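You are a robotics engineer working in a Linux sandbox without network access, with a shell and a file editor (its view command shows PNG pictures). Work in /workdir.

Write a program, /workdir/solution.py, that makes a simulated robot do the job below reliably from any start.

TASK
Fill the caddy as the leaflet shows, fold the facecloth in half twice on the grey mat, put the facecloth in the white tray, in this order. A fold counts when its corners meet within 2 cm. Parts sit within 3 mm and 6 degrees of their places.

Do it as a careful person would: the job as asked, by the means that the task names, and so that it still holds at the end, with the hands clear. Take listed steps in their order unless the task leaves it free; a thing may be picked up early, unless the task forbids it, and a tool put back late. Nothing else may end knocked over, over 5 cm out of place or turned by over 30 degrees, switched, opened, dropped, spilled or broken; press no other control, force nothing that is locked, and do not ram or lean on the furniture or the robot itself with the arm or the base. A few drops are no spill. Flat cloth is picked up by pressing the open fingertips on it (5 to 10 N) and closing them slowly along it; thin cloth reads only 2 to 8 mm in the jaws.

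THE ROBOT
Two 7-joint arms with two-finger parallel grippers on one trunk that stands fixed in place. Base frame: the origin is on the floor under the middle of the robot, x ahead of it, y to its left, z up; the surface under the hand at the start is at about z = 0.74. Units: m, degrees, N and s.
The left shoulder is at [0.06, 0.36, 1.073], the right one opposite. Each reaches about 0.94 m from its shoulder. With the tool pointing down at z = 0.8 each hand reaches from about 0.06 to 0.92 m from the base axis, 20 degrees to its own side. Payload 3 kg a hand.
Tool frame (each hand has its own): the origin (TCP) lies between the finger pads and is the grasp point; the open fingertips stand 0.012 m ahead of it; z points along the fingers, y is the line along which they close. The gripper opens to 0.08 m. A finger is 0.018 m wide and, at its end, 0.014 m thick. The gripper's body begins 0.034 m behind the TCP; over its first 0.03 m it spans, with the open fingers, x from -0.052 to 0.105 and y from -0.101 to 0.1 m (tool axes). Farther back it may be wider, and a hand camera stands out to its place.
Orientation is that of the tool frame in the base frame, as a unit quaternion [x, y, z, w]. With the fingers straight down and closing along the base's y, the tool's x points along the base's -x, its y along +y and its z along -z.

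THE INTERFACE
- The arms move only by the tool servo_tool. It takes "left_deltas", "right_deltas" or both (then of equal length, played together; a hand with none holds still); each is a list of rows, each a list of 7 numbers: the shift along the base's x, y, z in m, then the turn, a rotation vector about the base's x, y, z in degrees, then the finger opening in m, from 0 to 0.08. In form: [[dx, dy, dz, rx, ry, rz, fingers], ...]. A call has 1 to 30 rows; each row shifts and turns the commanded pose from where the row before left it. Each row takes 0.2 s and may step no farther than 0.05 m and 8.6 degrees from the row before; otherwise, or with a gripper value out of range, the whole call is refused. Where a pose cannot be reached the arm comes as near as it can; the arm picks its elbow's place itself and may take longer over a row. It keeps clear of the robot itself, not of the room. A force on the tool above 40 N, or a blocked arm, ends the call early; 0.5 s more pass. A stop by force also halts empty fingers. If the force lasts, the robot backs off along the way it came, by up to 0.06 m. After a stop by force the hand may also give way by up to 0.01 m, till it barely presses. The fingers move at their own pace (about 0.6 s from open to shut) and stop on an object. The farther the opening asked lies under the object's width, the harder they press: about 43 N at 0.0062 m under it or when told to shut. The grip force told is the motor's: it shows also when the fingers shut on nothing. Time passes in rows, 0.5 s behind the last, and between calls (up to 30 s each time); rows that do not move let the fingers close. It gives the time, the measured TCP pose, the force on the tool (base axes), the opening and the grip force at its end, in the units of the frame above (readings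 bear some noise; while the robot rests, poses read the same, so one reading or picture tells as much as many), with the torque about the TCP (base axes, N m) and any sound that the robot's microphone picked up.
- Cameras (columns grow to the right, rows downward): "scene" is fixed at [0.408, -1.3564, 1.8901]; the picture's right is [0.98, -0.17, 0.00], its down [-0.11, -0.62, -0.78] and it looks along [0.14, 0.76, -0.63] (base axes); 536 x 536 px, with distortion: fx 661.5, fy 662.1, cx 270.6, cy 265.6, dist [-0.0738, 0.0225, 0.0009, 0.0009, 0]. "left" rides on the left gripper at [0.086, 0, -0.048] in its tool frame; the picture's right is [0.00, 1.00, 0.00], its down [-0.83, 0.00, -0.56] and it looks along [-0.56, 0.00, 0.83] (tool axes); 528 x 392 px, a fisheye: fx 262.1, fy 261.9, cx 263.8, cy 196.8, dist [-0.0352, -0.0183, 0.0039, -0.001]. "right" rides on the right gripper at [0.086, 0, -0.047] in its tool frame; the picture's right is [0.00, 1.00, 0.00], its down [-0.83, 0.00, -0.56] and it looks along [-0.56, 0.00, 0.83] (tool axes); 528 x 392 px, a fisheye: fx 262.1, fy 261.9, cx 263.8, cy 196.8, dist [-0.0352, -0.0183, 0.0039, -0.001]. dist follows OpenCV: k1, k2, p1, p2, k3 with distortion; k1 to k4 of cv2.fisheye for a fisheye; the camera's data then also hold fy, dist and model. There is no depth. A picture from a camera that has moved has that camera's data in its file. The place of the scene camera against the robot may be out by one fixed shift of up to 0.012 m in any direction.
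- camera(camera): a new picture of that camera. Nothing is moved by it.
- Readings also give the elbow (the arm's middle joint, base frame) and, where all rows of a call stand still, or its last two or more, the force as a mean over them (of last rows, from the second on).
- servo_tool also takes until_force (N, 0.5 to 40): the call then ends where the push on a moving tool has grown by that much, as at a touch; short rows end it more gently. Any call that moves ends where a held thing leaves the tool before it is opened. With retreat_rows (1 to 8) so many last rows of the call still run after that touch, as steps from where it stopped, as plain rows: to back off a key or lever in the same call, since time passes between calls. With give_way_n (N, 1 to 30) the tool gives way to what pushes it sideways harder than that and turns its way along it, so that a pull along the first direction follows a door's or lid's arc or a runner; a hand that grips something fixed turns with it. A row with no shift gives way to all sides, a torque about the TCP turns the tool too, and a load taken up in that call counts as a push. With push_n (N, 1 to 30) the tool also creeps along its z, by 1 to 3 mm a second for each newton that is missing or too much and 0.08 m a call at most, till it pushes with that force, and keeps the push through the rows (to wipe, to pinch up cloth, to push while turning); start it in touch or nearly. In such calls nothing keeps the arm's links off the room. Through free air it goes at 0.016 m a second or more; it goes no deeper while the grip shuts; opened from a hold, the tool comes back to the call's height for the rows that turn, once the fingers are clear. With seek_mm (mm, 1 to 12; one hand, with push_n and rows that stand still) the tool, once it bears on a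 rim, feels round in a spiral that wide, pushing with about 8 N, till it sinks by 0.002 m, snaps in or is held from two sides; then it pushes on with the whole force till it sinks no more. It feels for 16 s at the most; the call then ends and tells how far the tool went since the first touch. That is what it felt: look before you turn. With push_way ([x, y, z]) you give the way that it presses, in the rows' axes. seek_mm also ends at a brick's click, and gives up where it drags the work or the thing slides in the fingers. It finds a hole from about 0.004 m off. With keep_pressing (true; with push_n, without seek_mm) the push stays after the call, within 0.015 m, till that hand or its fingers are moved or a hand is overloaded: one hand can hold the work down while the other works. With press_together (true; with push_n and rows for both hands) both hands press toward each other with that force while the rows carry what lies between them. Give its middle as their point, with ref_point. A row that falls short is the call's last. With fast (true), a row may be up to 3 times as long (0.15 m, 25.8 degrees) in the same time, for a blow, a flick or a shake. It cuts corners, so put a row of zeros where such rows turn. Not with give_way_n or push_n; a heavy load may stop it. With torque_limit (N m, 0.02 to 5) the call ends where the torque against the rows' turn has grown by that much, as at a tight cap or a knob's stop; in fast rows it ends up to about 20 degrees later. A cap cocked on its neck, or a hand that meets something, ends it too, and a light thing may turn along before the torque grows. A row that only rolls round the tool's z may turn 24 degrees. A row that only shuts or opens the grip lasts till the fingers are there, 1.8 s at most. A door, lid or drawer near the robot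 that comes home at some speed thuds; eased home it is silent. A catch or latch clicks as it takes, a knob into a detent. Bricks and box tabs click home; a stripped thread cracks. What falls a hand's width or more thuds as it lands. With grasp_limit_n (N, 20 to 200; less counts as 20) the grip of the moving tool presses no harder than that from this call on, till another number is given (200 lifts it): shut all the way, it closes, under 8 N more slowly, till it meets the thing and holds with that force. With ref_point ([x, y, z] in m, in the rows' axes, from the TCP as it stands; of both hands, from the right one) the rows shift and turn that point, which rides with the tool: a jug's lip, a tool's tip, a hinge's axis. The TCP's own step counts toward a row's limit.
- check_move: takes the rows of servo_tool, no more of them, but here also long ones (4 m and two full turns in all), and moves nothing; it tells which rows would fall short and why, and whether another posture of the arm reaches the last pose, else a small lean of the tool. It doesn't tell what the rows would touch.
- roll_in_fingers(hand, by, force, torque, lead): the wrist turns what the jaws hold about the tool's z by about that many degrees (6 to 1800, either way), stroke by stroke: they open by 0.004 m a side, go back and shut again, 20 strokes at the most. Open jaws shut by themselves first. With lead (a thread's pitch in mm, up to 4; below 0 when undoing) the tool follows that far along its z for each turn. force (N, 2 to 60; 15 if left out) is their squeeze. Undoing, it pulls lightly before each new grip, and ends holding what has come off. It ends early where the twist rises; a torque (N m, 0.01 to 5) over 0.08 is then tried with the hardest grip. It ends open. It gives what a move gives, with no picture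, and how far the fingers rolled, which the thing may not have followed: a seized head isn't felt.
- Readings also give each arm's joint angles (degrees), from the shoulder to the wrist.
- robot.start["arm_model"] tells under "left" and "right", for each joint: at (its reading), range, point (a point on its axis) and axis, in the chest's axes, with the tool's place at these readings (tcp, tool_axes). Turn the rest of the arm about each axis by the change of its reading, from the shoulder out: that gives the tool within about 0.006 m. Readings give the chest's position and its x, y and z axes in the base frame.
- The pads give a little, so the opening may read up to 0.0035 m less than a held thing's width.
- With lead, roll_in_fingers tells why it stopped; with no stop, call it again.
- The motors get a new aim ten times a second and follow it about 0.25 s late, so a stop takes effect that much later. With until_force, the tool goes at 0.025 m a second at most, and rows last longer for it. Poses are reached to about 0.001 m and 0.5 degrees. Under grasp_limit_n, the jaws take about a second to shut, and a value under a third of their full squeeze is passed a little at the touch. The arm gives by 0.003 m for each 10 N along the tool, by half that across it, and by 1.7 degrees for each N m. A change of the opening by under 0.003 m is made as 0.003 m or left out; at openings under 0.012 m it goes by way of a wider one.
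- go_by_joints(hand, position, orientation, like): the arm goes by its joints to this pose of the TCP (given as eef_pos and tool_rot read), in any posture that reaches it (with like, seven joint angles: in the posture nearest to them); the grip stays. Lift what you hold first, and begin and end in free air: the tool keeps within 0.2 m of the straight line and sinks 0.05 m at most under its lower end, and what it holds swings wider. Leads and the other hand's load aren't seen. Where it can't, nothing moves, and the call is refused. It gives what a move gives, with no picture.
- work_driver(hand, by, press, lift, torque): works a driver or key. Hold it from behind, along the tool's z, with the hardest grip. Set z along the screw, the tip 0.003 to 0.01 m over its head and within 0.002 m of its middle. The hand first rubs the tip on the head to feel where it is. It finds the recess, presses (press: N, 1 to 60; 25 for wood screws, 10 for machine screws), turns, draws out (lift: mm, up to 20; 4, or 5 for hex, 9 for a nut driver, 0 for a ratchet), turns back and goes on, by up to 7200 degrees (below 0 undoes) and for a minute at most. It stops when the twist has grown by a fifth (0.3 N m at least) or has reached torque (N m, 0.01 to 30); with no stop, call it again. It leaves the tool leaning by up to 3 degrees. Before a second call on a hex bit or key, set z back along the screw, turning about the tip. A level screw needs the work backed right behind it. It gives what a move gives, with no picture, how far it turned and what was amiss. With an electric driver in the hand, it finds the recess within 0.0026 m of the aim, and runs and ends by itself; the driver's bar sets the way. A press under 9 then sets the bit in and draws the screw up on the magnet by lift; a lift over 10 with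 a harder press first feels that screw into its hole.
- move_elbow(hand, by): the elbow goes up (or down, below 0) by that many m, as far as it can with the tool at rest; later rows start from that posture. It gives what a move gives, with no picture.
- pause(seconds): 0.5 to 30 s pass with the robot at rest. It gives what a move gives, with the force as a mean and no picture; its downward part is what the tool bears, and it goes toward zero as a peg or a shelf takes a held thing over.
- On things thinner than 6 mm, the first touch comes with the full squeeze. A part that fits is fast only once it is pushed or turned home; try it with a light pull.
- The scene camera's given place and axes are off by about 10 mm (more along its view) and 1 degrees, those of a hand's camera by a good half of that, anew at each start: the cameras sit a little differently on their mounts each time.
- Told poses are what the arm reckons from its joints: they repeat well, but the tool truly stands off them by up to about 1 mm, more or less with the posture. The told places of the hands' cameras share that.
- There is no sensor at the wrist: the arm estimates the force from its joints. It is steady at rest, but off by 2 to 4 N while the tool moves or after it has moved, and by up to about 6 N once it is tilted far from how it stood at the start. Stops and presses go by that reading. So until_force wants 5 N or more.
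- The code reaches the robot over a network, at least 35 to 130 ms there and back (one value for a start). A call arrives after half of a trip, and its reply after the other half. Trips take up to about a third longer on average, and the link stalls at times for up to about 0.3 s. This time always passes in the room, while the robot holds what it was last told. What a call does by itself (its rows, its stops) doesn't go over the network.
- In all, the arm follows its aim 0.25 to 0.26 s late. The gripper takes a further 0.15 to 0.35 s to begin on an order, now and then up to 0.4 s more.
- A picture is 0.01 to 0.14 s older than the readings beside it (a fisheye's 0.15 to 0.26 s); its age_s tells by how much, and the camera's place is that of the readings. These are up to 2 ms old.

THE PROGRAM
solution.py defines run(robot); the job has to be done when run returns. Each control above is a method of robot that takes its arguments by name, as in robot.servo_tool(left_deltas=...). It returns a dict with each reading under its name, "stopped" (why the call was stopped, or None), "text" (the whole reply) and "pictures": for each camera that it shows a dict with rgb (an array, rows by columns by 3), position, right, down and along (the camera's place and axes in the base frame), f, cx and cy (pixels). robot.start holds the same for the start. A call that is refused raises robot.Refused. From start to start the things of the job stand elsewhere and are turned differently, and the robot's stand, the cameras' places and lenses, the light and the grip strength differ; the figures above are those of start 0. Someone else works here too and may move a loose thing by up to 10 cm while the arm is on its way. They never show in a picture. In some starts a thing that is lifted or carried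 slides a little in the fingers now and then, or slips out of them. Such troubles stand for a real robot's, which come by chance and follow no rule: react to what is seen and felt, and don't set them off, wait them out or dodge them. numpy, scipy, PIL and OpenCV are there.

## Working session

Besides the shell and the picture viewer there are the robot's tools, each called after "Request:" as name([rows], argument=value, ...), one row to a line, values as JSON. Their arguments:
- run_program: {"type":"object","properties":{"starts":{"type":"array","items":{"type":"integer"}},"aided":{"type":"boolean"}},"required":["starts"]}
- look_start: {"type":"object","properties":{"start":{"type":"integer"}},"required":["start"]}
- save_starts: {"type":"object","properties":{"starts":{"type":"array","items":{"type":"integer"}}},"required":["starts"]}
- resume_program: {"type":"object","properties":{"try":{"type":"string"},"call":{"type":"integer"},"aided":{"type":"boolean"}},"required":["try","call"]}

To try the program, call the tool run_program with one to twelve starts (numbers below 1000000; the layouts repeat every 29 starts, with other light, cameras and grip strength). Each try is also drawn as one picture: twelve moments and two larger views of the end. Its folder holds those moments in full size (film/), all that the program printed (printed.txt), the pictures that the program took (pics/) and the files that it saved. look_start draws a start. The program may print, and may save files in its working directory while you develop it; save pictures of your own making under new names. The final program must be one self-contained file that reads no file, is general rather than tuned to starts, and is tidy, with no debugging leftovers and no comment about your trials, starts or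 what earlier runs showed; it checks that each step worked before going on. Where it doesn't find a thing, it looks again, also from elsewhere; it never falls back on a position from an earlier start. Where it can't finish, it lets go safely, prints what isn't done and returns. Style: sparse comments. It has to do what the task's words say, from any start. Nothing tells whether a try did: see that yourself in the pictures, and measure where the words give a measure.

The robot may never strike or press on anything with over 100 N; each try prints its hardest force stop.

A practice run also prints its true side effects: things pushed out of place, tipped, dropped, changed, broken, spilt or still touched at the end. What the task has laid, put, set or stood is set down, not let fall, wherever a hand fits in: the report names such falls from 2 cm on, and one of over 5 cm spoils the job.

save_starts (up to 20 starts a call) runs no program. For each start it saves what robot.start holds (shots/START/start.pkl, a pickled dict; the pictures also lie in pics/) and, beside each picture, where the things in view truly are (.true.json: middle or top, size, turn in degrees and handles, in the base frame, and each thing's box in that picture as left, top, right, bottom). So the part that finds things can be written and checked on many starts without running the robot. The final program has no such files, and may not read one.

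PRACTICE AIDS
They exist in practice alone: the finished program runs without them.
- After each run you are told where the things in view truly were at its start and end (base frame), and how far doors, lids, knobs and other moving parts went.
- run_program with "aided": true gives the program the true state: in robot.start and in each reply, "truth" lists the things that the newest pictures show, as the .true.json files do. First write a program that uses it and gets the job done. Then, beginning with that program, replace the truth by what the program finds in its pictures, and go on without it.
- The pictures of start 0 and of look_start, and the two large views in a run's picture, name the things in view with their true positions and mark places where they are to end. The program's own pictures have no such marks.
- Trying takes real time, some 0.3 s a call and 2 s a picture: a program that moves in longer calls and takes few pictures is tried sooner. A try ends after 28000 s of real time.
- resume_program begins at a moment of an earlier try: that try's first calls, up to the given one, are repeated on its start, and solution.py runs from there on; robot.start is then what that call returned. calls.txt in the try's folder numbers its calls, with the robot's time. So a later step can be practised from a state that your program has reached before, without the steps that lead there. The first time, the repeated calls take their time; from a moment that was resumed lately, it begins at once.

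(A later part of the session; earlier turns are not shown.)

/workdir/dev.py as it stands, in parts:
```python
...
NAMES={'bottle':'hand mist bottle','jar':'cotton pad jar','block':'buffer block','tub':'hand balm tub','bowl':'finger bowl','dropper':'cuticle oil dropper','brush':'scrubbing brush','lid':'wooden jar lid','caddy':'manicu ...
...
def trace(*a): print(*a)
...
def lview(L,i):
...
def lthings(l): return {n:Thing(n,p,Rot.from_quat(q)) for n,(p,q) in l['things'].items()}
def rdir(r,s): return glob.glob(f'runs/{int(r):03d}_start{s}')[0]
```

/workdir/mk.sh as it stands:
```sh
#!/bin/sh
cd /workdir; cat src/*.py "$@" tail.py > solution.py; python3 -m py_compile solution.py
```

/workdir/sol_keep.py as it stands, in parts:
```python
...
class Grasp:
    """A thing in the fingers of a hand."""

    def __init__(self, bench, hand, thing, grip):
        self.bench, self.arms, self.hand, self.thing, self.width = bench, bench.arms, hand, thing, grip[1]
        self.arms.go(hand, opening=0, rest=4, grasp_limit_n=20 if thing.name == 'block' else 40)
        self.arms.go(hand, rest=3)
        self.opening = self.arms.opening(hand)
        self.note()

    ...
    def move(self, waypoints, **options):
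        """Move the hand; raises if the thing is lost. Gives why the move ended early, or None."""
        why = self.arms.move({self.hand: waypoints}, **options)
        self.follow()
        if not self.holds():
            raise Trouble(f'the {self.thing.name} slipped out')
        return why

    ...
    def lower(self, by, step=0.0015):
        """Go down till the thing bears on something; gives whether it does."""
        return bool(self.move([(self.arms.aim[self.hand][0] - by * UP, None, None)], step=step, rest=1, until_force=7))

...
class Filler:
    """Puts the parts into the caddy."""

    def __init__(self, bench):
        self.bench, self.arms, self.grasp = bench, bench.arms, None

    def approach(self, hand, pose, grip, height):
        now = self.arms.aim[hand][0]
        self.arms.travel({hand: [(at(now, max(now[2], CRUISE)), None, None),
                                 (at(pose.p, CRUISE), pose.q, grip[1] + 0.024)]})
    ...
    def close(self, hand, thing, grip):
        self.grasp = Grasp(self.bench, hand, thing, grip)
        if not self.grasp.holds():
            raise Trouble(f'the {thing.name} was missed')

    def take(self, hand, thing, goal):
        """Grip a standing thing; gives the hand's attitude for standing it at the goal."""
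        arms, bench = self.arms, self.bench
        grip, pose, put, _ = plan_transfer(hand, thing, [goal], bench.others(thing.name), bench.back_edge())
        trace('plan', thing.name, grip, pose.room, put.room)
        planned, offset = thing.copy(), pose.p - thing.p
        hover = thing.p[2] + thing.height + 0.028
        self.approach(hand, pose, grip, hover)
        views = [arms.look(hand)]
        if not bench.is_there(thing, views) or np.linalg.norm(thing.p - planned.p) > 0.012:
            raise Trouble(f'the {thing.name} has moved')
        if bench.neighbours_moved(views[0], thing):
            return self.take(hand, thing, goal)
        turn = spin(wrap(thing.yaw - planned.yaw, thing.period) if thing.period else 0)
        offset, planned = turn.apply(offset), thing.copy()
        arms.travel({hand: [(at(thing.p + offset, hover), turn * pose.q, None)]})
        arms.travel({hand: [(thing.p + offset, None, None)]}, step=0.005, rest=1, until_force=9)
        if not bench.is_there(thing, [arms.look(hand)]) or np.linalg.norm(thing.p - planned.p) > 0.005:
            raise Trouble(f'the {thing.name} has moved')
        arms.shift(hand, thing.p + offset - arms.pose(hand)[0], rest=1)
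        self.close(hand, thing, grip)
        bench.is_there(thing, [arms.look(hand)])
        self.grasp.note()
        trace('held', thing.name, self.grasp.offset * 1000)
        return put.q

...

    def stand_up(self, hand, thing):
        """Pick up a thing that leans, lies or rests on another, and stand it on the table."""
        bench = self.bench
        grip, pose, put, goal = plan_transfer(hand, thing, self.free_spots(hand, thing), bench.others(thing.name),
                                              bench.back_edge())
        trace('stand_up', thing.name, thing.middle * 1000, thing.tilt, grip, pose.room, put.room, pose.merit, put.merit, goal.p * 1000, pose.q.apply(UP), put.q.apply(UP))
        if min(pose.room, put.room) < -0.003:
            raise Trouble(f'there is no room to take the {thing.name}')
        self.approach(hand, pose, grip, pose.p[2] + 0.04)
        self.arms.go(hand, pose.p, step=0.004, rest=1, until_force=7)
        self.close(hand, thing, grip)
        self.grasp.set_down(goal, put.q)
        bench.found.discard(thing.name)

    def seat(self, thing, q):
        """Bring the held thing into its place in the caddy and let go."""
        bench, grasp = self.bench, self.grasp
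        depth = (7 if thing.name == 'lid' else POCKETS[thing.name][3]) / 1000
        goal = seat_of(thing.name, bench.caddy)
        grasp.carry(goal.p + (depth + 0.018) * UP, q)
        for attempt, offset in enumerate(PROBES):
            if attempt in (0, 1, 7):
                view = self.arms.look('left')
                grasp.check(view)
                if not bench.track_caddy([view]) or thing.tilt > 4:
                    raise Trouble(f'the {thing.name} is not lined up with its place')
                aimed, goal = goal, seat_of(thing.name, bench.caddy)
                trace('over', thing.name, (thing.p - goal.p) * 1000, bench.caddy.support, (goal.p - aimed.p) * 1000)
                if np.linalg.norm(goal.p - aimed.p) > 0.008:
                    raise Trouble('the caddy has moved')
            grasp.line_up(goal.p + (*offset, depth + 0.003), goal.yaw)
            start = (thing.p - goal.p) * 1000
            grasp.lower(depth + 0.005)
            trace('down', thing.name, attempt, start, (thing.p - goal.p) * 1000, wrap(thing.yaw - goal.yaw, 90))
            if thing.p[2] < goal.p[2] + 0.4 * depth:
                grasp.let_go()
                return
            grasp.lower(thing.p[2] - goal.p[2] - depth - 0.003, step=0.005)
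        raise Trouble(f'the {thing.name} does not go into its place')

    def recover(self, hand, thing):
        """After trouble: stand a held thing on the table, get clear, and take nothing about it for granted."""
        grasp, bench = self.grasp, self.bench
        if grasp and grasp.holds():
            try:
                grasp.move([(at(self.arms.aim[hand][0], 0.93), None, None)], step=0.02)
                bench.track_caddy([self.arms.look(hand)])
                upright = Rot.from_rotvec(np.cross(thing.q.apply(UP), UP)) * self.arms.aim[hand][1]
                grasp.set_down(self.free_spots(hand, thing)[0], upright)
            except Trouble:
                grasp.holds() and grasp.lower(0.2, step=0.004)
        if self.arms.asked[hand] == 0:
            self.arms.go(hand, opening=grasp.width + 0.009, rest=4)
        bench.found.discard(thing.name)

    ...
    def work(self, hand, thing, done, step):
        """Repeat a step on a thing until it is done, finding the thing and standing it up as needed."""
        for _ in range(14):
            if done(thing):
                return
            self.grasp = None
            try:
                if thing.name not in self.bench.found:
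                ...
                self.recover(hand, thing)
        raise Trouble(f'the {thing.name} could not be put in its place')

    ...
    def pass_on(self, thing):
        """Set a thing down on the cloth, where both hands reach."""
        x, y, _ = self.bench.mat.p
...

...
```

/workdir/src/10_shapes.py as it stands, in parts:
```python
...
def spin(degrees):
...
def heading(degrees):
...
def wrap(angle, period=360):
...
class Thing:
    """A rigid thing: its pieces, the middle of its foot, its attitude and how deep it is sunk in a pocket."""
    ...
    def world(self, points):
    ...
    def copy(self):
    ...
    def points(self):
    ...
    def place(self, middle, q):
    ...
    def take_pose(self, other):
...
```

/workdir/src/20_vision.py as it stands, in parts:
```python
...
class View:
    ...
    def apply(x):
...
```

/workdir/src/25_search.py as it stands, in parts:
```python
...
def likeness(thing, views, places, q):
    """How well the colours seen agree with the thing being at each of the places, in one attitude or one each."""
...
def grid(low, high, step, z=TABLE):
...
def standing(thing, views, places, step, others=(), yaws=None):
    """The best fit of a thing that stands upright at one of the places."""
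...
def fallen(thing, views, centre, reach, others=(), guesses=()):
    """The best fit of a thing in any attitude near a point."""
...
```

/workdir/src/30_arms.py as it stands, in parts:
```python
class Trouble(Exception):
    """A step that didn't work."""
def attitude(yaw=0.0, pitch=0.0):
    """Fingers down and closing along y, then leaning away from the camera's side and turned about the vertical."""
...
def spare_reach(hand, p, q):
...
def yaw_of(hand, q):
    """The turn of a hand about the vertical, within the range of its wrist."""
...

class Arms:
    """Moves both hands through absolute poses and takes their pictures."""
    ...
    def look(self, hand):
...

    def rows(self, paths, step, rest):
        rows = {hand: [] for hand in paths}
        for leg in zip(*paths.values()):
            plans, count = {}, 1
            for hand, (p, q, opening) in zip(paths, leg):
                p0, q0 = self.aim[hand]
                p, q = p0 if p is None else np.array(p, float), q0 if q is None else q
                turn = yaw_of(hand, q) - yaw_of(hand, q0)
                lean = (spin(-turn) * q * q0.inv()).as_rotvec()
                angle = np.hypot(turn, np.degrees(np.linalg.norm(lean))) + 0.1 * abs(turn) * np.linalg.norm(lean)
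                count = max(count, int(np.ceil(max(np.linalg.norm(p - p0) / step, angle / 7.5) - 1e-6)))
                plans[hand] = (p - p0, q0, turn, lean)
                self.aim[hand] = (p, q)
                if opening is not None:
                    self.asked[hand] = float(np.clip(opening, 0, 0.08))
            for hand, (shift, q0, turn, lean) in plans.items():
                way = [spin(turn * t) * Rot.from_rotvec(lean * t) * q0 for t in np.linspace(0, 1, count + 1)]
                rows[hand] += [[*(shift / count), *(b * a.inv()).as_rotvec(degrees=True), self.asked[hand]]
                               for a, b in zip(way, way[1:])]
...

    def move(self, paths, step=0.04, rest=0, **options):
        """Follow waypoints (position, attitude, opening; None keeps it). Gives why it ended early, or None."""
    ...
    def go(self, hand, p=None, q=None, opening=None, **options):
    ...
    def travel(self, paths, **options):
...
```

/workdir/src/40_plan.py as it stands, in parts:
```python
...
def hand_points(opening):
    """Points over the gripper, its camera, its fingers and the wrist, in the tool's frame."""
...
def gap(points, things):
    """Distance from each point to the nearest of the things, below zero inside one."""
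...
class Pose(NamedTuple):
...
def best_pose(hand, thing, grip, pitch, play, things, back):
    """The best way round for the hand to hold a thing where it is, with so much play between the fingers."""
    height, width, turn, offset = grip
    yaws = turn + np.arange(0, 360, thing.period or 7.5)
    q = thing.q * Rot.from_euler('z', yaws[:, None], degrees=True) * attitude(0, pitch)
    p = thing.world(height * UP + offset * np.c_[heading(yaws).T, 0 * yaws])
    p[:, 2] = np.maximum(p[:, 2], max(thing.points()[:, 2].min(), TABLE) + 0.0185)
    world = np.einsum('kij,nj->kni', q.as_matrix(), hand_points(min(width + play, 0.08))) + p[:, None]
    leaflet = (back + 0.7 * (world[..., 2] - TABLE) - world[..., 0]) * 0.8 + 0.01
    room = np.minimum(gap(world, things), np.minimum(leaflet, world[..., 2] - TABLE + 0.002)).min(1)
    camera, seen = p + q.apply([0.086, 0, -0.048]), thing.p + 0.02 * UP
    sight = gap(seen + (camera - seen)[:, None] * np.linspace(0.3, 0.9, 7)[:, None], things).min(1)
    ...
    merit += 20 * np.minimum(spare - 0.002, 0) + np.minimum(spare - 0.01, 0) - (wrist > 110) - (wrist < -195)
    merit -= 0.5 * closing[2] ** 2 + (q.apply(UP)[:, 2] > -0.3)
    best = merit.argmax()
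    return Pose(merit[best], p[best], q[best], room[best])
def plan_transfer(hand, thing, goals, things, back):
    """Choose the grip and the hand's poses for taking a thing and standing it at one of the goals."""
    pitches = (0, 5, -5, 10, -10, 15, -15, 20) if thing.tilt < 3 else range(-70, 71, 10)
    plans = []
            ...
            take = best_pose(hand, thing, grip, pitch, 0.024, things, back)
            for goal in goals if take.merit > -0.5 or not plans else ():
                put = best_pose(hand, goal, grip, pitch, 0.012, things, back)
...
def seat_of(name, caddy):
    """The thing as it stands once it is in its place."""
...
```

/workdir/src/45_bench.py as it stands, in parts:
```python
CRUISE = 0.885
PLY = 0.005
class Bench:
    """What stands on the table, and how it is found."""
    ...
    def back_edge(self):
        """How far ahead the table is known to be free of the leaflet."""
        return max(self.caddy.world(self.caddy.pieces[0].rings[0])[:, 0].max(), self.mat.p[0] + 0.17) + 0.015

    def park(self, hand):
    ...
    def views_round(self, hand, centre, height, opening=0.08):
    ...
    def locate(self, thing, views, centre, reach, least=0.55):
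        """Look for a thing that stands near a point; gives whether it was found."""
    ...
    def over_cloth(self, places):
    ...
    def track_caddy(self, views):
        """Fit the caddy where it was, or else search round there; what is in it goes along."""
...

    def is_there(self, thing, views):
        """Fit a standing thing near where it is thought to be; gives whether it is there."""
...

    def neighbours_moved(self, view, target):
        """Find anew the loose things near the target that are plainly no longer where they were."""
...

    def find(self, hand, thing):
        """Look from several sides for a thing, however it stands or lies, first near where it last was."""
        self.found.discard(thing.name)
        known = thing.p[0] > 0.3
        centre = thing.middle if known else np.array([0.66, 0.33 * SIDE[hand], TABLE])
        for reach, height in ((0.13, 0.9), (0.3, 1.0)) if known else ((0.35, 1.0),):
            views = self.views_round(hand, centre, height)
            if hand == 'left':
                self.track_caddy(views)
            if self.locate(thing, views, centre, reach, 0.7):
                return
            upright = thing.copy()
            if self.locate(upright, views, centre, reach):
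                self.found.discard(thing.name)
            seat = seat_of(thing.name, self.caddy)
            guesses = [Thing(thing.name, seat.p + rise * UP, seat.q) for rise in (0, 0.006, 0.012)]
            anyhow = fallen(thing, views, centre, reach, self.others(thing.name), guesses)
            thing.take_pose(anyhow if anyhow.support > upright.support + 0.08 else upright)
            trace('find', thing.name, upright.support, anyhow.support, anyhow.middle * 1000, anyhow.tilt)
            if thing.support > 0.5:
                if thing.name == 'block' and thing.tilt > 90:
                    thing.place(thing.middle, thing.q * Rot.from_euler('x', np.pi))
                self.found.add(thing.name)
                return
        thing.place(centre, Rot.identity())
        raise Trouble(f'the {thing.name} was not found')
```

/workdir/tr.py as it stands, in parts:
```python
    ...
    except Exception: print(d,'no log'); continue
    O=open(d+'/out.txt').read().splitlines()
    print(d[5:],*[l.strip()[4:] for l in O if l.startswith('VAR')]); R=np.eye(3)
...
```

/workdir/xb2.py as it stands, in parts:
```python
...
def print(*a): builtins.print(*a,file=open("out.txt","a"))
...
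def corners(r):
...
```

```bash
cd /workdir; python3 - <<'E'
def sub(f,a,b):
    s=open(f).read(); assert s.count(a)==1,(f,a,s.count(a)); open(f,'w').write(s.replace(a,b))
f='src/40_plan.py'
sub(f,'''    height, width, turn, offset = grip
    yaws = turn + np.arange(0, 360, thing.period or 7.5)
    q = thing.q * Rot.from_euler('z', yaws[:, None], degrees=True) * attitude(0, pitch)
''','''    height, width, turn, offset = grip
    things = [other for other in things if np.linalg.norm(other.p - thing.p) < 0.2 + other.radius]
    yaws = turn + np.arange(0, 360, thing.period or 7.5)
    q = thing.q * Rot.from_euler('z', yaws[:, None], degrees=True) * attitude(0, pitch)
    usable = (abs(q.apply([0, 1, 0])[:, 2]) < 0.35) & (q.apply(UP)[:, 2] < -0.3)
    if not usable.any():
        return Pose(-9, thing.p, q[0], -1)
    yaws, q = yaws[usable], q[usable]
''')
sub(f,'''    merit -= 0.5 * closing[2] ** 2 + (q.apply(UP)[:, 2] > -0.3)
''','''    merit -= 0.5 * closing[2] ** 2
''')
sub(f,"if thing.tilt < 3 else range(-70, 71, 10)","if thing.tilt < 3 else range(-140, 141, 10)")
sub(f,"for goal in goals if take.merit > -0.5 or not plans else ():","for goal in goals if take.room > -0.01 or not plans else ():")
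f='src/45_bench.py'
s=open(f).read()
a=s.index('    def is_there'); b=s.index('    def neighbours_moved')
s=s[:a]+'''    def is_there(self, thing, view):
        """Fit a standing thing near where it is thought to be; gives whether it is there."""
        fits = [thing.copy(), thing.copy()]
        for guess, reaches in zip(fits, ((3, 3, 2), (10, 5, 3, 2))):
            fit(guess, [view], ON_TABLE, reaches, self.others(thing.name))
        guess = max(fits, key=lambda result: result.support)
        trace('there', thing.name, fits[0].support, fits[1].support, (guess.p - thing.p) * 1000)
        if guess.support < 0.45 or likeness(guess, [view], guess.p[None], guess.q)[0] < 0.2:
            return False
        thing.take_pose(guess)
        return True

    def is_seated(self, thing, views):
        """Whether the pictures show a thing in its place in the caddy."""
        seat = seat_of(thing.name, self.caddy)
        others = self.others(thing.name)
        fits = [Thing(thing.name, seat.p + rise * UP, seat.q, seat.sunk - rise) for rise in (0, seat.sunk)]
        for guess in fits:
            fit(guess, views, (0.0003, 0.0003, 0, 0, 0, 0.3), (3, 2), others)
        shift = np.linalg.norm(fits[0].p - seat.p)
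        trace('seen', thing.name, fits[0].support, fits[1].support, shift * 1000)
        if fits[0].support < max(0.6, fits[1].support) or shift > 0.003:
            return False
        thing.take_pose(seat)
        self.found.add(thing.name)
        return True

'''+s[b:]
a=s.index('    def find(')
s=s[:a]+'''    def find(self, hand, thing):
        """Look from several sides for a thing, however it stands or lies, first near where it last was."""
        self.found.discard(thing.name)
        known = thing.p[0] > 0.3
        centre = thing.middle if known else np.array([0.66, 0.33 * SIDE[hand], TABLE])
        for reach, height in ((0.13, 0.9), (0.3, 1.0)) if known else ((0.35, 1.0),):
            views = self.views_round(hand, centre, height)
            if hand == 'left' and self.track_caddy(views) and self.is_seated(thing, views):
                return
            if self.locate(thing, views, centre, reach, 0.75):
                return
            others = self.others(thing.name)
            on_table, seat = Thing(thing.name), seat_of(thing.name, self.caddy)
            self.locate(on_table, views, centre, reach)
            self.found.discard(thing.name)
            on_caddy = standing(thing, views, self.caddy.world(grid((-0.115, -0.065), (0.12, 0.07), 0.006, 0.024)),
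                                0.006, others)
            guesses = [Thing(thing.name, seat.p + share * seat.sunk * UP, seat.q) for share in (0.5, 1)]
            anyhow = fallen(thing, views, centre, reach, others, guesses)
            thing.take_pose(max(on_table, on_caddy, anyhow, key=lambda found: found.support - 0.06 * (found is anyhow)))
            trace('find', thing.name, on_table.support, on_caddy.support, anyhow.support, anyhow.middle * 1000, anyhow.tilt)
            if thing.support > 0.55:
                if thing.name == 'block' and thing.tilt > 90:
                    thing.place(thing.middle, thing.q * Rot.from_euler('x', np.pi))
                self.found.add(thing.name)
                return
        thing.take_pose(Thing(thing.name, centre))
        raise Trouble(f'the {thing.name} was not found')
'''
open(f,'w').write(s)
E
cat > src/50_caddy.py <<'E'


ORDER = ('bottle', 'jar', 'tub', 'block', 'lid', 'brush', 'dropper', 'bowl')
# Where round the aim a part is tried, should it meet the rim of its pocket.
PROBES = [np.zeros(2)] + [radius * heading(turn) for radius, step in ((0.001, 120), (0.0015, 100))
                          for turn in np.arange(4) * step + radius * 6e4]


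class Grasp:
    """A thing in the fingers of a hand."""

    def __init__(self, bench, hand, thing, grip, planned):
        self.bench, self.arms, self.hand, self.thing, self.width = bench, bench.arms, hand, thing, grip[1]
        self.arms.go(hand, opening=0, rest=4, grasp_limit_n=20 if thing.name == 'block' else 40)
        self.arms.go(hand, rest=3)
        self.opening = self.arms.opening(hand)
        p, q = self.arms.pose(hand)
        closing = q.apply([0, 1, 0])
        thing.p = thing.p + closing * ((p - planned) @ closing)
        self.note()

    def note(self):
        p, q = self.arms.pose(self.hand)
        self.offset, self.turn = q.inv().apply(self.thing.p - p), q.inv() * self.thing.q

    def holds(self):
        opening = self.arms.opening(self.hand)
        return max(self.width - 0.012, self.opening - 0.004, 0.006) < opening < self.width + 0.005

    def move(self, waypoints, **options):
        """Move the hand; raises if the thing is lost. Gives why the move ended early, or None."""
        why = self.arms.move({self.hand: waypoints}, **options)
        p, q = self.arms.pose(self.hand)
        self.thing.p, self.thing.q = p + q.apply(self.offset), q * self.turn
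        if not self.holds():
            raise Trouble(f'the {self.thing.name} slipped out')
        return why

    def measure(self, view):
        """See how far to one side of the pads the thing sits."""
        guess, axes = self.thing.copy(), spin(yaw_of(self.hand, view.tool[1]))
        fit(guess, [view], (0.001, 0, 0, 0, 0, 0), (3, 2), self.bench.others(guess.name), axes=axes)
        trace('measure', guess.name, guess.support, (guess.p - self.thing.p) * 1000)
        if guess.support > 0.6:
            self.thing.take_pose(guess)
            self.note()

    def clear_height(self, p, q):
        """The lowest height at which the hand and its load pass over everything on the way to a pose."""
        (p0, q0), others = self.arms.aim[self.hand], self.bench.others(self.thing.name)
        load = np.vstack([hand_points(self.width), self.turn.apply(self.thing.corners[::3]) + self.offset])
        count, way = turning(self.hand, q0, q, 16)
        swept = np.vstack([turn.apply(load) + at(p0 + (p - p0) * k / count, 0) for k, turn in enumerate(way)])
        height = max(p0[2] + 0.015, p[2], TABLE + 0.025 - swept[:, 2].min())
        while gap(swept + height * UP, others).min() < 0.02 and height < 0.96:
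            height += 0.01
        return height

    def carry(self, foot, q):
        """Bring the thing's foot to a point, with the hand at an attitude."""
        p, now = foot - q.apply(self.offset), self.arms.aim[self.hand][0]
        height = self.clear_height(p, q)
        trace('carry', self.thing.name, (height - p[2] + foot[2]) * 1000)
        why = self.move([(at(now, height), None, None), (at(p, height), q, None)], step=0.025)
        why = why or self.move([(p, None, None)], step=0.015, rest=2)
        if why:
            raise Trouble(why)

    def line_up(self, foot, yaw):
        thing, (aim, q), p = self.thing, self.arms.aim[self.hand], self.arms.pose(self.hand)[0]
        turn = spin(wrap(yaw - thing.yaw, thing.period) if thing.period else 0)
        self.move([(foot + turn.apply(p - thing.p) + 0.7 * (aim - p), turn * q, None)], step=0.005, rest=1)

    def lower(self, by):
        """Go down till the thing bears on something; gives whether it does."""
        down = self.arms.aim[self.hand][0] - by * UP
        return bool(self.move([(down, None, None)], step=0.002, rest=1, until_force=7))

    def let_go(self):
        self.arms.go(self.hand, opening=self.width + 0.009, rest=4)
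        self.arms.shift(self.hand, 0.055 * UP, step=0.012, rest=1)

    def set_down(self, goal, q):
        self.carry(goal.p + 0.02 * UP, q)
        self.lower(0.035)
        self.let_go()
        self.thing.p, self.thing.q = at(self.thing.p, goal.p[2]), spin(self.thing.yaw)


class Filler:
    """Puts the parts into the caddy."""

    def __init__(self, bench):
        self.bench, self.arms, self.grasp = bench, bench.arms, None

    def approach(self, hand, pose, grip, height):
        now = self.arms.aim[hand][0]
        self.arms.travel({hand: [(at(now, max(now[2], CRUISE)), None, None),
                                 (at(pose.p, CRUISE), pose.q, grip[1] + 0.024)]})
        self.arms.travel({hand: [(at(pose.p, height), None, None)]}, step=0.02, rest=2)

    def close(self, hand, thing, grip, p):
        self.grasp = Grasp(self.bench, hand, thing, grip, p)
        if not self.grasp.holds():
            raise Trouble(f'the {thing.name} was missed')

    def take(self, hand, thing, goal):
        """Grip a standing thing; gives the hand's attitude for standing it at the goal."""
        arms, bench = self.arms, self.bench
        grip, pose, put, _ = plan_transfer(hand, thing, [goal], bench.others(thing.name), bench.back_edge())
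        trace('plan', thing.name, grip, pose.room, put.room)
        planned, hover = thing.copy(), thing.p[2] + thing.height + 0.028
        self.approach(hand, pose, grip, hover)
        view = arms.look(hand)
        if not bench.is_there(thing, view) or np.linalg.norm(thing.p - planned.p) > 0.012:
            raise Trouble(f'the {thing.name} has moved')
        if bench.neighbours_moved(view, thing):
            return self.take(hand, thing, goal)
        turn = spin(wrap(thing.yaw - planned.yaw, thing.period) if thing.period else 0)
        p = thing.p + turn.apply(pose.p - planned.p)
        arms.travel({hand: [(at(p, hover), turn * pose.q, None)]})
        arms.travel({hand: [(p, None, None)]}, step=0.005, rest=1, until_force=9)
        self.close(hand, thing, grip, p)
        return put.q

    def free_spots(self, hand, thing, tilt=0):
        """The thing as it would rest, at a tilt, at the roomiest places on the table."""
        bench = self.bench
        places = grid((bench.mat.p[0] - 0.13, -0.55), (0.8, 0.62), 0.04)
        places[:, 2] += PLY * bench.over_cloth(places)
        room = gap(places + 0.01 * UP, bench.others(thing.name)).clip(None, 0.14)
        on_hem = ~bench.over_cloth(places) & (abs(places - bench.mat.p)[:, :2] < 0.22).all(1)
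        merit = room - 0.1 * np.linalg.norm(places - thing.p, axis=1) - on_hem - (places[:, 1] * SIDE[hand] < -0.05)
        merit -= 0.06 * bench.over_cloth(places)
        lean = Rot.from_euler('x', tilt, degrees=True)
        rise = -lean.apply(thing.corners)[:, 2].min() if tilt else 0
        return [Thing(thing.name, p + rise * UP, spin(yaw) * lean) for p in places[np.argsort(-merit)[:9:3]]
                for yaw in (range(0, 360, 60) if tilt else (0, 45) if thing.period else (0,))]

    def stand_up(self, hand, thing):
        """Pick up a thing that leans, lies or rests on another; stand it on the table or, failing that, lay it there."""
        bench = self.bench
        for tilt in (0, 55 if thing.name == 'lid' else 90):
            grip, pose, put, goal = plan_transfer(hand, thing, self.free_spots(hand, thing, tilt),
                                                  bench.others(thing.name), bench.back_edge())
            trace('stand_up', thing.name, thing.middle * 1000, thing.tilt, tilt, grip, pose.room, put.room, pose.merit, put.merit, goal.p * 1000, pose.q.apply(UP), put.q.apply(UP))
            if min(pose.room, put.room) > -0.003 and min(pose.merit, put.merit) > -0.2:
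                break
        else:
            raise Trouble(f'there is no room to take the {thing.name}')
        self.approach(hand, pose, grip, pose.p[2] + 0.04)
        self.arms.go(hand, pose.p, step=0.004, rest=1, until_force=7)
        self.close(hand, thing, grip, pose.p)
        self.grasp.set_down(goal, put.q)
        bench.found.discard(thing.name)

    def seat(self, thing, q):
        """Bring the held thing into its place in the caddy and let go."""
        bench, grasp = self.bench, self.grasp
        aimed = seat_of(thing.name, bench.caddy)
        depth = aimed.sunk
        grasp.carry(aimed.p + (depth + 0.018) * UP, q)
        view = self.arms.look('left')
        grasp.measure(view)
        if not bench.track_caddy([view]) or np.linalg.norm(seat_of(thing.name, bench.caddy).p - aimed.p) > 0.008:
            raise Trouble('the caddy has moved')
        goal = seat_of(thing.name, bench.caddy)
        for attempt, offset in enumerate(PROBES):
            grasp.line_up(goal.p + (*offset, depth + (0.004 if attempt else 0.012)), goal.yaw)
            grasp.lower(thing.p[2] - goal.p[2] + 0.003)
            trace('down', thing.name, attempt, (thing.p - goal.p) * 1000, wrap(thing.yaw - goal.yaw, 90))
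            if abs(thing.p[2] - goal.p[2] - depth) < 0.002 and grasp.width > 0.02 and attempt % 4 == 0:
                grasp.move([(None, None, None)], rest=1, push_n=8, seek_mm=4, push_way=[0, 0, -1])
                trace('seek', thing.name, (thing.p - goal.p) * 1000)
            rise = thing.p[2] - goal.p[2]
            if rise < 0.45 * depth:
                grasp.let_go()
                return
            if rise > depth + 0.003:
                break
            grasp.move([(self.arms.aim['left'][0] + (depth + 0.004 - rise) * UP, None, None)], step=0.004)
        raise Trouble(f'the {thing.name} does not go into its place')

    def recover(self, hand, thing):
        """After trouble: stand a held thing on the table, get clear, and take nothing about it for granted."""
        grasp, bench = self.grasp, self.bench
        if grasp and grasp.holds():
            try:
                grasp.move([(self.arms.aim[hand][0] + 0.03 * UP, None, None)], step=0.01, rest=1)
                if hand == 'left':
                    bench.track_caddy([self.arms.look(hand)])
                upright = Rot.from_rotvec(np.cross(thing.q.apply(UP), UP)) * self.arms.aim[hand][1]
                grasp.set_down(self.free_spots(hand, thing)[0], upright)
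            except Trouble:
                self.arms.go(hand, at(self.arms.aim[hand][0], TABLE + 0.02), step=0.004, until_force=7)
        if self.arms.asked[hand] == 0:
            self.arms.go(hand, opening=grasp.width + 0.009, rest=4)
        bench.found.discard(thing.name)

    def work(self, hand, thing, done, step):
        """Repeat a step on a thing until it is done, finding the thing and standing it up as needed."""
        for _ in range(24):
            known = thing.name in self.bench.found
            if known and done(thing):
                return
            self.grasp = None
            try:
                if not known:
                    self.bench.find(hand, thing)
                elif thing.tilt > 1 or thing.p[2] > TABLE + PLY + 0.001:
                    self.stand_up(hand, thing)
                else:
                    step(thing)
            except Trouble as trouble:
                trace('TROUBLE', trouble)
                self.recover(hand, thing)
        raise Trouble(f'the {thing.name} could not be put in its place')

    def put_in(self, thing):
        bench = self.bench
        self.seat(thing, self.take('left', thing, seat_of(thing.name, bench.caddy)))
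        views = [self.arms.look('left')]
        thing.take_pose(seat_of(thing.name, bench.caddy))
        if not (bench.track_caddy(views) and bench.is_seated(thing, views)):
            raise Trouble(f'the {thing.name} is not seen in its place')

    def pass_on(self, thing):
        """Set a thing down on the cloth, where both hands reach."""
        x, y, _ = self.bench.mat.p
        goal = Thing(thing.name, (x - 0.05, np.clip(0, y - 0.06, y + 0.07), TABLE + PLY))
        q = self.take('right', thing, goal)
        self.grasp.set_down(goal, q)

    def fill(self):
        bench = self.bench
        for name in ORDER:
            thing = bench.things[name]
            if name == 'lid':
                bench.park('left')
                self.work('right', thing, lambda lid: spare_reach('left', lid.p + 0.03 * UP, attitude()) > 0,
                          self.pass_on)
                bench.park('right')
            self.work('left', thing, lambda part: part.sunk > 0, self.put_in)
            bench.seated.append(name)
E
python3 - <<'E'
def sub(f,a,b):
    s=open(f).read(); assert s.count(a)==1,(f,a,s.count(a)); open(f,'w').write(s.replace(a,b))
f='/workdir/src/30_arms.py'
s=open(f).read()
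a=s.index('    def rows('); b=s.index('    def move(')
s=s[:a]+'''    def rows(self, paths, step, rest):
        rows = {hand: [] for hand in paths}
        for leg in zip(*paths.values()):
            starts, count = dict(self.aim), 1
            for hand, (p, q, opening) in zip(paths, leg):
                p0, q0 = starts[hand]
                self.aim[hand] = p, q = p0 if p is None else np.array(p, float), q0 if q is None else q
                count = max(count, int(np.ceil(np.linalg.norm(p - p0) / step - 1e-6)), turning(hand, q0, q)[0])
                if opening is not None:
                    self.asked[hand] = float(np.clip(opening, 0, 0.08))
            for hand in paths:
                (p0, q0), (p, q) = starts[hand], self.aim[hand]
                way = turning(hand, q0, q, count)[1]
                rows[hand] += [[*((p - p0) / count), *(b * a.inv()).as_rotvec(degrees=True), self.asked[hand]]
                               for a, b in zip(way, way[1:])]
        return {hand: rows[hand] + [[0] * 6 + [self.asked[hand]]] * rest for hand in paths}

'''+s[b:]
s=s.replace('''class Arms:''','''def turning(hand, start, end, least=1):
    """The number of steps of a turn that stays within the wrist's range, and the attitudes on its way."""
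    turn = yaw_of(hand, end) - yaw_of(hand, start)
    lean = (spin(-turn) * end * start.inv()).as_rotvec()
    angle = np.hypot(turn, np.degrees(np.linalg.norm(lean))) + 0.1 * abs(turn) * np.linalg.norm(lean)
    count = max(least, int(np.ceil(angle / 7.5 - 1e-6)))
    return count, [spin(turn * t) * Rot.from_rotvec(lean * t) * start for t in np.linspace(0, 1, count + 1)]


class Arms:''')
open(f,'w').write(s)
f='/workdir/src/45_bench.py'
sub(f,"self.caddy.world(self.caddy.pieces[0].rings[0])[:, 0].max()","self.caddy.points()[:, 0].max()")
E
cat > t11.py <<'E'
from dev import *
R={}
for r,s in ((44,3),(44,4),(44,8),(44,10),(44,0)):
    L=load(rdir(r,s))
    for i,l in enumerate(L):
        if l['tag']!='put_in': continue
        n=l['thing']; v=lview(L,i); T=lthings(l); b=Bench(None); b.things.update(T); b.caddy=T['caddy']; b.mat=T['mat']; b.found=set(T); b.seated=[k for k in ORDER[:ORDER.index(n)]]
        T[n].take_pose(seat_of(n,b.caddy)); b.track_caddy([v]); print(s,i,{a['name']:a for a in l['truth']}[NAMES[n]]['centre'][2],end=' '); b.is_seated(T[n],[v])
E
python3 t11.py | sort -k5,5 | awk '{printf "%s %s %s %s %.2f %.2f %.1f; ", $1,$2,$3,$5,$6,$7,$8}'; ./mk.sh
```

```text
0 30 0.797 block 0.52 0.56 0.4; 0 68 0.806 block 0.33 0.44 0.7; 10 34 0.79 block 0.93 0.51 0.8; 3 30 0.79 block 0.89 0.62 0.5; 4 36 0.79 block 0.90 0.67 0.5; 8 32 0.79 block 0.83 0.75 0.7; 0 15 0.794 bottle 0.96 0.66 0.5; 10 15 0.794 bottle 0.95 0.64 0.7; 3 15 0.794 bottle 0.97 0.60 1.0; 4 16 0.794 bottle 0.97 0.65 0.4; 8 15 0.794 bottle 0.97 0.66 0.7; 4 85 0.772 bowl 0.86 0.61 0.5; 8 95 0.772 bowl 0.86 0.55 0.6; 10 60 0.77 brush 0.98 0.86 1.0; 3 45 0.77 brush 0.96 0.90 1.0; 3 57 0.77 brush 0.98 0.90 1.1; 4 50 0.77 brush 0.96 0.87 1.3; 4 63 0.77 brush 1.00 0.84 1.3; 4 75 0.77 brush 0.96 0.96 1.3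; 8 84 0.77 brush 1.00 0.86 1.3; 3 62 0.787 dropper 0.95 0.55 0.8; 4 80 0.787 dropper 0.94 0.47 0.8; 8 89 0.787 dropper 0.96 0.58 0.7; 0 20 0.777 jar 0.70 0.57 0.4; 10 24 0.777 jar 0.80 0.50 0.4; 3 20 0.777 jar 0.81 0.55 0.1; 4 26 0.777 jar 0.94 0.54 0.5; 8 20 0.777 jar 0.92 0.60 1.1; 10 43 0.808 lid 0.92 0.47 0.4; 3 39 0.808 lid 0.91 0.44 0.6; 4 45 0.808 lid 0.98 0.47 0.2; 8 78 0.808 lid 0.93 0.32 1.6; 0 25 0.778 tub 0.93 0.52 0.7; 10 29 0.778 tub 0.84 0.53 0.5; 3 25 0.778 tub 0.92 0.44 0.6; 4 31 0.778 tub 0.93 0.51 0.9; 8 26 0.778 tub 0.84 0.62 0.6; 
```

```bash
cd /workdir; sed -i 's/if fits\[0\].support < max(0.6, fits\[1\].support) or shift > 0.003:/if fits[0].support < max(0.6, fits[1].support - 0.05) or shift > 0.0028:/' src/45_bench.py; sed -i 's/if rise < 0.45 \* depth:/if rise < max(0.002, depth - 0.005):/' src/50_caddy.py; ./mk.sh; cat > sm.py <<'E'
# summary of runs: sm.py run
import glob,re,sys
for d in sorted(glob.glob(f'runs/{int(sys.argv[1]):03d}_*'),key=lambda d:int(d.split('start')[1])):
    txt=open(d+'/out.txt').read().split('\n'); o=d.split('_')[1]+':'; n={}
    for l in txt:
        w=l.split()
        if len(w)>2 and w[1] in('down','seek'): n[w[2]]=n.get(w[2],'')+w[1][0]
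    print(o,' '.join(f'{k[:4]}:{v}' for k,v in n.items()))
    for l in txt:
        w=l.split()
        if len(w)>1 and (w[1] in('TROUBLE','find','stand_up','neighbour','pull') or 'Error' in l or 'Trouble:' in l or 'Refused' in l or (w[1]=='seen' and 0.0<float(w[3])<0.68) or (w[1]=='there' and max(float(w[3]),float(w[4]))<0.6)): print('   ',re.sub(' +',' ',l)[:150])
E
```

```text
(no output)
```

Request:
run_program(starts=[1,6,7,9,10,20], aided=true)

```text
start 1: the program ran to its end; ended at 370 s after 184 calls; force stops 0; side effects: none; picture: runs/051_start1/film.png
truly, at the start (base frame, m): manicure caddy middle [0.786, 0.289, 0.752], turned -92.0 degrees; hand mist bottle middle [0.78, 0.509, 0.783], turned 40.0 degrees; cotton pad jar middle [0.666, 0.262, 0.765], turned -81.0 degrees; buffer block middle [0.603, 0.486, 0.782], turned 55.0 degrees; hand balm tub middle [0.664, 0.162, 0.766], turned -11.0 degrees; finger bowl middle [0.611, 0.36, 0.757], turned -122.0 degrees; cuticle oil dropper middle [0.556, 0.249, 0.775], turned -162.0 degrees; scrubbing brush middle [0.592, 0.165, 0.752], turned 128.0 degrees; wooden jar lid middle [0.55, -0.371, 0.753], turned 26.0 degrees; facecloth middle [0.721, -0.085, 0.743], its own corners [[0.601, 0.093, 0.743], [0.553, -0.205, 0.743], [0.832, -0.256, 0.743], [0.88, 0.041, 0.744]], 100% lying open; grey mat top [0.695, -0.06, 0.74], turned -90.0 degrees; tray top [0.704, -0.372, 0.744], turned -90.0 degrees; white tray middle [0.704, -0.372, 0.755], turned -90.0 degrees
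truly, at the end (base frame, m): manicure caddy middle [0.78, 0.285, 0.752], turned -94.0 degrees; hand mist bottle middle [0.817, 0.368, 0.794], turned 30.0 degrees; cotton pad jar middle [0.812, 0.305, 0.777], turned -129.0 degrees; buffer block middle [0.81, 0.244, 0.79], turned -93.0 degrees; hand balm tub middle [0.806, 0.195, 0.778], turned 4.0 degrees; finger bowl middle [0.752, 0.362, 0.772], turned -164.0 degrees; cuticle oil dropper middle [0.745, 0.298, 0.787], turned -150.0 degrees; scrubbing brush middle [0.743, 0.226, 0.77], turned 86.0 degrees; wooden jar lid middle [0.812, 0.305, 0.808], turned 93.0 degrees; facecloth middle [0.72, -0.085, 0.743], its own corners [[0.601, 0.093, 0.743], [0.553, -0.204, 0.743], [0.832, -0.256, 0.743], [0.88, 0.041, 0.744]], 100% lying open; grey mat top [0.695, -0.06, 0.74], turned -90.0 degrees; tray top [0.704, -0.372, 0.744], turned -90.0 degrees; white tray middle [0.704, -0.372, 0.755], turned -90.0 degrees

start 6: the program ran to its end; ended at 319 s after 158 calls; force stops 0; side effects: none; picture: runs/051_start6/film.png
truly, at the start (base frame, m): manicure caddy middle [0.817, 0.246, 0.752], turned 96.0 degrees; hand mist bottle middle [0.557, 0.423, 0.783], turned -73.0 degrees; cotton pad jar middle [0.642, 0.456, 0.765], turned -67.0 degrees; buffer block middle [0.561, 0.195, 0.782], turned 16.0 degrees; hand balm tub middle [0.639, 0.175, 0.766], turned -47.0 degrees; finger bowl middle [0.556, 0.359, 0.757], turned -94.0 degrees; cuticle oil dropper middle [0.563, 0.243, 0.775], turned -127.0 degrees; scrubbing brush middle [0.671, 0.304, 0.752], turned -159.0 degrees; wooden jar lid middle [0.616, -0.26, 0.753], turned 85.0 degrees; facecloth middle [0.72, -0.08, 0.743], its own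 corners [[0.592, 0.092, 0.743], [0.558, -0.207, 0.743], [0.838, -0.246, 0.743], [0.873, 0.053, 0.744]], 100% lying open; grey mat top [0.695, -0.06, 0.74], turned -90.0 degrees; tray top [0.763, -0.36, 0.744], turned -92.0 degrees; white tray middle [0.763, -0.36, 0.755], turned -92.0 degrees
truly, at the end (base frame, m): manicure caddy middle [0.817, 0.246, 0.752], turned 96.0 degrees; hand mist bottle middle [0.794, 0.158, 0.794], turned -95.0 degrees; cotton pad jar middle [0.79, 0.221, 0.777], turned -23.0 degrees; buffer block middle [0.781, 0.283, 0.79], turned 6.0 degrees; hand balm tub middle [0.775, 0.33, 0.778], turned -71.0 degrees; finger bowl middle [0.859, 0.176, 0.772], turned -111.0 degrees; cuticle oil dropper middle [0.854, 0.24, 0.787], turned -107.0 degrees; scrubbing brush middle [0.843, 0.312, 0.77], turned -83.0 degrees; wooden jar lid middle [0.79, 0.221, 0.808], turned 110.0 degrees; facecloth middle [0.72, -0.08, 0.743], its own corners [[0.592, 0.092, 0.743], [0.558, -0.207, 0.743], [0.838, -0.246, 0.743], [0.873, 0.053, 0.744]], 100% lying open; grey mat top [0.695, -0.06, 0.74], turned -90.0 degrees; tray top [0.763, -0.36, 0.744], turned -92.0 degrees; white tray middle [0.763, -0.36, 0.755], turned -92.0 degrees

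start 7: the program ran to its end; ended at 347 s after 171 calls; force stops 0; side effects: none; picture: runs/051_start7/film.png
truly, at the start (base frame, m): manicure caddy middle [0.803, 0.163, 0.752], turned 81.0 degrees; hand mist bottle middle [0.731, 0.386, 0.783], turned -117.0 degrees; cotton pad jar middle [0.666, 0.211, 0.765], turned 91.0 degrees; buffer block middle [0.659, 0.341, 0.782], turned -15.0 degrees; hand balm tub middle [0.634, 0.101, 0.766], turned 119.0 degrees; finger bowl middle [0.569, 0.308, 0.757], turned 112.0 degrees; cuticle oil dropper middle [0.639, 0.275, 0.775], turned -141.0 degrees; scrubbing brush middle [0.569, 0.164, 0.752], turned -78.0 degrees; wooden jar lid middle [0.664, -0.465, 0.753], turned 122.0 degrees; facecloth middle [0.719, -0.202, 0.743], its own corners [[0.572, -0.046, 0.743], [0.573, -0.347, 0.743], [0.856, -0.352, 0.743], [0.856, -0.051, 0.744]], 100% lying open; grey mat top [0.695, -0.16, 0.74], turned -90.0 degrees; tray top [0.84, -0.488, 0.744], turned -106.0 degrees
truly, at the end (base frame, m): manicure caddy middle [0.803, 0.163, 0.752], turned 81.0 degrees; hand mist bottle middle [0.759, 0.084, 0.794], turned -140.0 degrees; cotton pad jar middle [0.771, 0.145, 0.777], turned 149.0 degrees; buffer block middle [0.778, 0.207, 0.79], turned 82.0 degrees; hand balm tub middle [0.784, 0.254, 0.778], turned 138.0 degrees; finger bowl middle [0.826, 0.083, 0.772], turned 96.0 degrees; cuticle oil dropper middle [0.838, 0.148, 0.787], turned -138.0 degrees; scrubbing brush middle [0.845, 0.218, 0.77], turned 81.0 degrees; wooden jar lid middle [0.771, 0.145, 0.808], turned 180.0 degrees; facecloth middle [0.719, -0.202, 0.743], its own corners [[0.572, -0.046, 0.743], [0.573, -0.347, 0.743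], [0.856, -0.352, 0.743], [0.856, -0.051, 0.744]], 100% lying open; grey mat top [0.695, -0.16, 0.74], turned -90.0 degrees; tray top [0.84, -0.488, 0.744], turned -106.0 degrees; white tray middle [0.84, -0.488, 0.755], turned -106.0 degrees

start 9: the program ran to its end; ended at 404 s after 193 calls; force stops 0; side effects: none; picture: runs/051_start9/film.png
truly, at the start (base frame, m): manicure caddy middle [0.823, 0.326, 0.752], turned 90.0 degrees; hand mist bottle middle [0.581, 0.398, 0.783], turned 177.0 degrees; cotton pad jar middle [0.674, 0.418, 0.765], turned -111.0 degrees; buffer block middle [0.714, 0.274, 0.782], turned 125.0 degrees; hand balm tub middle [0.787, 0.144, 0.766], turned -58.0 degrees; finger bowl middle [0.676, 0.145, 0.757], turned 105.0 degrees; cuticle oil dropper middle [0.591, 0.186, 0.775], turned -161.0 degrees; scrubbing brush middle [0.592, 0.309, 0.752], turned 111.0 degrees; wooden jar lid middle [0.555, -0.436, 0.753], turned -141.0 degrees; facecloth middle [0.734, -0.079, 0.743], its own corners [[0.598, 0.086, 0.743], [0.578, -0.214, 0.743], [0.861, -0.238, 0.743], [0.88, 0.062, 0.744]], 100% lying open; grey mat top [0.695, -0.06, 0.74], turned -90.0 degrees; tray top [0.739, -0.363, 0.744], turned -74.0 degrees
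truly, at the end (base frame, m): manicure caddy middle [0.82, 0.325, 0.752], turned 90.0 degrees; hand mist bottle middle [0.789, 0.24, 0.794], turned 168.0 degrees; cotton pad jar middle [0.791, 0.303, 0.777], turned -71.0 degrees; buffer block middle [0.789, 0.365, 0.79], turned -90.0 degrees; hand balm tub middle [0.789, 0.413, 0.778], turned -10.0 degrees; finger bowl middle [0.854, 0.249, 0.772], turned 90.0 degrees; cuticle oil dropper middle [0.857, 0.315, 0.787], turned -133.0 degrees; scrubbing brush middle [0.855, 0.387, 0.77], turned -90.0 degrees; wooden jar lid middle [0.791, 0.303, 0.808], turned -65.0 degrees; facecloth middle [0.734, -0.079, 0.743], its own corners [[0.598, 0.087, 0.743], [0.578, -0.214, 0.743], [0.861, -0.238, 0.743], [0.88, 0.062, 0.744]], 100% lying open; grey mat top [0.695, -0.06, 0.74], turned -90.0 degrees; tray top [0.739, -0.363, 0.744], turned -74.0 degrees; white tray middle [0.739, -0.363, 0.755], turned -74.0 degrees

start 10: the program ran to its end; ended at 313 s after 158 calls; force stops 0; side effects: none; picture: runs/051_start10/film.png
truly, at the start (base frame, m): manicure caddy middle [0.785, 0.229, 0.752], turned -85.0 degrees; hand mist bottle middle [0.606, 0.334, 0.783], turned -144.0 degrees; cotton pad jar middle [0.549, 0.266, 0.765], turned -80.0 degrees; buffer block middle [0.609, 0.227, 0.782], turned -88.0 degrees; hand balm tub middle [0.667, 0.142, 0.766], turned 80.0 degrees; finger bowl middle [0.759, 0.414, 0.757], turned 171.0 degrees; cuticle oil dropper middle [0.65, 0.46, 0.775], turned 39.0 degrees; scrubbing brush middle [0.563, 0.15, 0.752], turned 119.0 degrees; wooden jar lid middle [0.576, -0.303, 0.753], turned 110.0 degrees; facecloth middle [0.73, -0.087, 0.743], its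 own corners [[0.598, 0.082, 0.743], [0.571, -0.218, 0.743], [0.852, -0.25, 0.743], [0.88, 0.05, 0.744]], 100% lying open; grey mat top [0.695, -0.06, 0.74], turned -90.0 degrees; tray top [0.761, -0.406, 0.744], turned -97.0 degrees
truly, at the end (base frame, m): manicure caddy middle [0.785, 0.229, 0.752], turned -85.0 degrees; hand mist bottle middle [0.809, 0.317, 0.794], turned -146.0 degrees; cotton pad jar middle [0.812, 0.254, 0.777], turned -39.0 degrees; buffer block middle [0.82, 0.193, 0.79], turned -175.0 degrees; hand balm tub middle [0.824, 0.145, 0.778], turned 83.0 degrees; finger bowl middle [0.745, 0.301, 0.772], turned 176.0 degrees; cuticle oil dropper middle [0.749, 0.236, 0.787], turned 37.0 degrees; scrubbing brush middle [0.757, 0.165, 0.77], turned 95.0 degrees; wooden jar lid middle [0.813, 0.254, 0.808], turned 173.0 degrees; facecloth middle [0.729, -0.087, 0.743], its own corners [[0.598, 0.082, 0.743], [0.571, -0.218, 0.743], [0.852, -0.25, 0.743], [0.88, 0.05, 0.744]], 100% lying open; grey mat top [0.695, -0.06, 0.74], turned -90.0 degrees; tray top [0.761, -0.406, 0.744], turned -97.0 degrees; white tray middle [0.761, -0.406, 0.755], turned -97.0 degrees

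start 20: the program ran to its end; ended at 874 s after 414 calls; force stops 0; side effects: none; picture: runs/051_start20/film.png
truly, at the start (base frame, m): manicure caddy middle [0.846, 0.371, 0.752], turned 89.0 degrees; hand mist bottle middle [0.745, 0.457, 0.783], turned -81.0 degrees; cotton pad jar middle [0.789, 0.578, 0.765], turned 2.0 degrees; buffer block middle [0.651, 0.233, 0.782], turned -4.0 degrees; hand balm tub middle [0.715, 0.239, 0.766], turned -69.0 degrees; finger bowl middle [0.62, 0.525, 0.757], turned 3.0 degrees; cuticle oil dropper middle [0.676, 0.429, 0.775], turned 143.0 degrees; scrubbing brush middle [0.673, 0.369, 0.752], turned 167.0 degrees; wooden jar lid middle [0.614, -0.297, 0.753], turned -117.0 degrees; facecloth middle [0.769, 0.021, 0.743], its own corners [[0.63, 0.184, 0.743], [0.615, -0.117, 0.743], [0.898, -0.136, 0.743], [0.913, 0.164, 0.744]], 100% lying open; grey mat top [0.745, 0.04, 0.74], turned -90.0 degrees; tray top [0.787, -0.31, 0.744], turned -93.0 degrees
truly, at the end (base frame, m): manicure caddy middle [0.846, 0.371, 0.752], turned 89.0 degrees; hand mist bottle middle [0.814, 0.287, 0.794], turned -100.0 degrees; cotton pad jar middle [0.816, 0.35, 0.777], turned 29.0 degrees; buffer block middle [0.816, 0.412, 0.79], turned 89.0 degrees; hand balm tub middle [0.817, 0.46, 0.778], turned -30.0 degrees; finger bowl middle [0.62, 0.525, 0.757], turned 3.0 degrees; cuticle oil dropper middle [0.676, 0.429, 0.775], turned 143.0 degrees; scrubbing brush middle [0.881, 0.433, 0.77], turned -91.0 degrees; wooden jar lid middle [0.816, 0.35, 0.808], turned -75.0 degrees; facecloth middle [0.769, 0.02, 0.743], its own corners [[0.63, 0.182, 0.743], [0.615, -0.116, 0.743], [0.898, -0.136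, 0.743], [0.913, 0.164, 0.744]], 100% lying open; grey mat top [0.745, 0.04, 0.74], turned -90.0 degrees; tray top [0.787, -0.31, 0.744], turned -93.0 degrees; manicure leaflet middle [1.104, 0.182, 0.873], turned -84.0 degrees; white tray middle [0.787, -0.31, 0.755], turned -93.0 degrees
ork('left', thing, lambda part: part.sunk > 0, self.put_in)
    ~~~~~~~~~^^^^^^^^^^^^^^^^^^^^^^^^^^^^^^^^^^^^^^^^^^^^^^^^^^^^^^^^
  File "solution.py", line 1072, in work
    raise Trouble(f'the {thing.name} could not be put in its place')
<run_path>.Trouble: the brush could not be put in its place
```

```bash
cd /workdir; python3 sm.py 51
```

```text
start1: bott:d jar:d tub:ds bloc:d lid:d brus:ds drop:dd bowl:d
    99.8 TROUBLE the jar slipped out
    112.2 seen jar 0.486 0.47 1.154
start6: bott:d jar:d tub:d bloc:d lid:d brus:d drop:d bowl:d
    253.3 seen brush 0.622 0.618 0.825
start7: bott:d jar:d tub:d bloc:d lid:d brus:d drop:ddd bowl:ddd
start9: bott:d jar:d tub:d bloc:d lid:d brus:ds drop:dd bowl:d
    132.0 TROUBLE the tub slipped out
    144.5 seen tub 0.216 0.357 0.046
    357.7 TROUBLE the bowl slipped out
    369.9 seen bowl 0.404 0.375 0.047
start10: bott:d jar:d tub:d bloc:d lid:d brus:d drop:d bowl:d
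start20: bott:d jar:d tub:d bloc:d lid:d brus:ddddddddddd
    251.4 TROUBLE the brush does not go into its place
    281.4 seen brush 0.4 0.44 0.026
    307.3 TROUBLE the brush does not go into its place
    337.0 seen brush 0.36 0.48 0.022
    362.6 TROUBLE the brush does not go into its place
    392.3 seen brush 0.36 0.4 0.024
    419.5 TROUBLE the brush does not go into its place
    449.7 seen brush 0.4 0.52 0.011
    475.1 TROUBLE the brush does not go into its place
    505.6 seen brush 0.4 0.44 0.015
    531.3 TROUBLE the brush does not go into its place
    561.6 seen brush 0.48 0.48 0.044
    587.5 TROUBLE the brush does not go into its place
    618.0 seen brush 0.32 0.48 0.024
    643.6 TROUBLE the brush does not go into its place
    673.9 seen brush 0.44 0.44 0.064
    699.6 TROUBLE the brush does not go into its place
    730.3 seen brush 0.36 0.4 0.016
    756.2 TROUBLE the brush does not go into its place
    786.5 seen brush 0.36 0.48 0.013
    812.2 TROUBLE the brush does not go into its place
    842.4 seen brush 0.32 0.52 0.007
    863.2 TROUBLE the brush slipped out
    <run_path>.Trouble: the brush could not be put in its place
```

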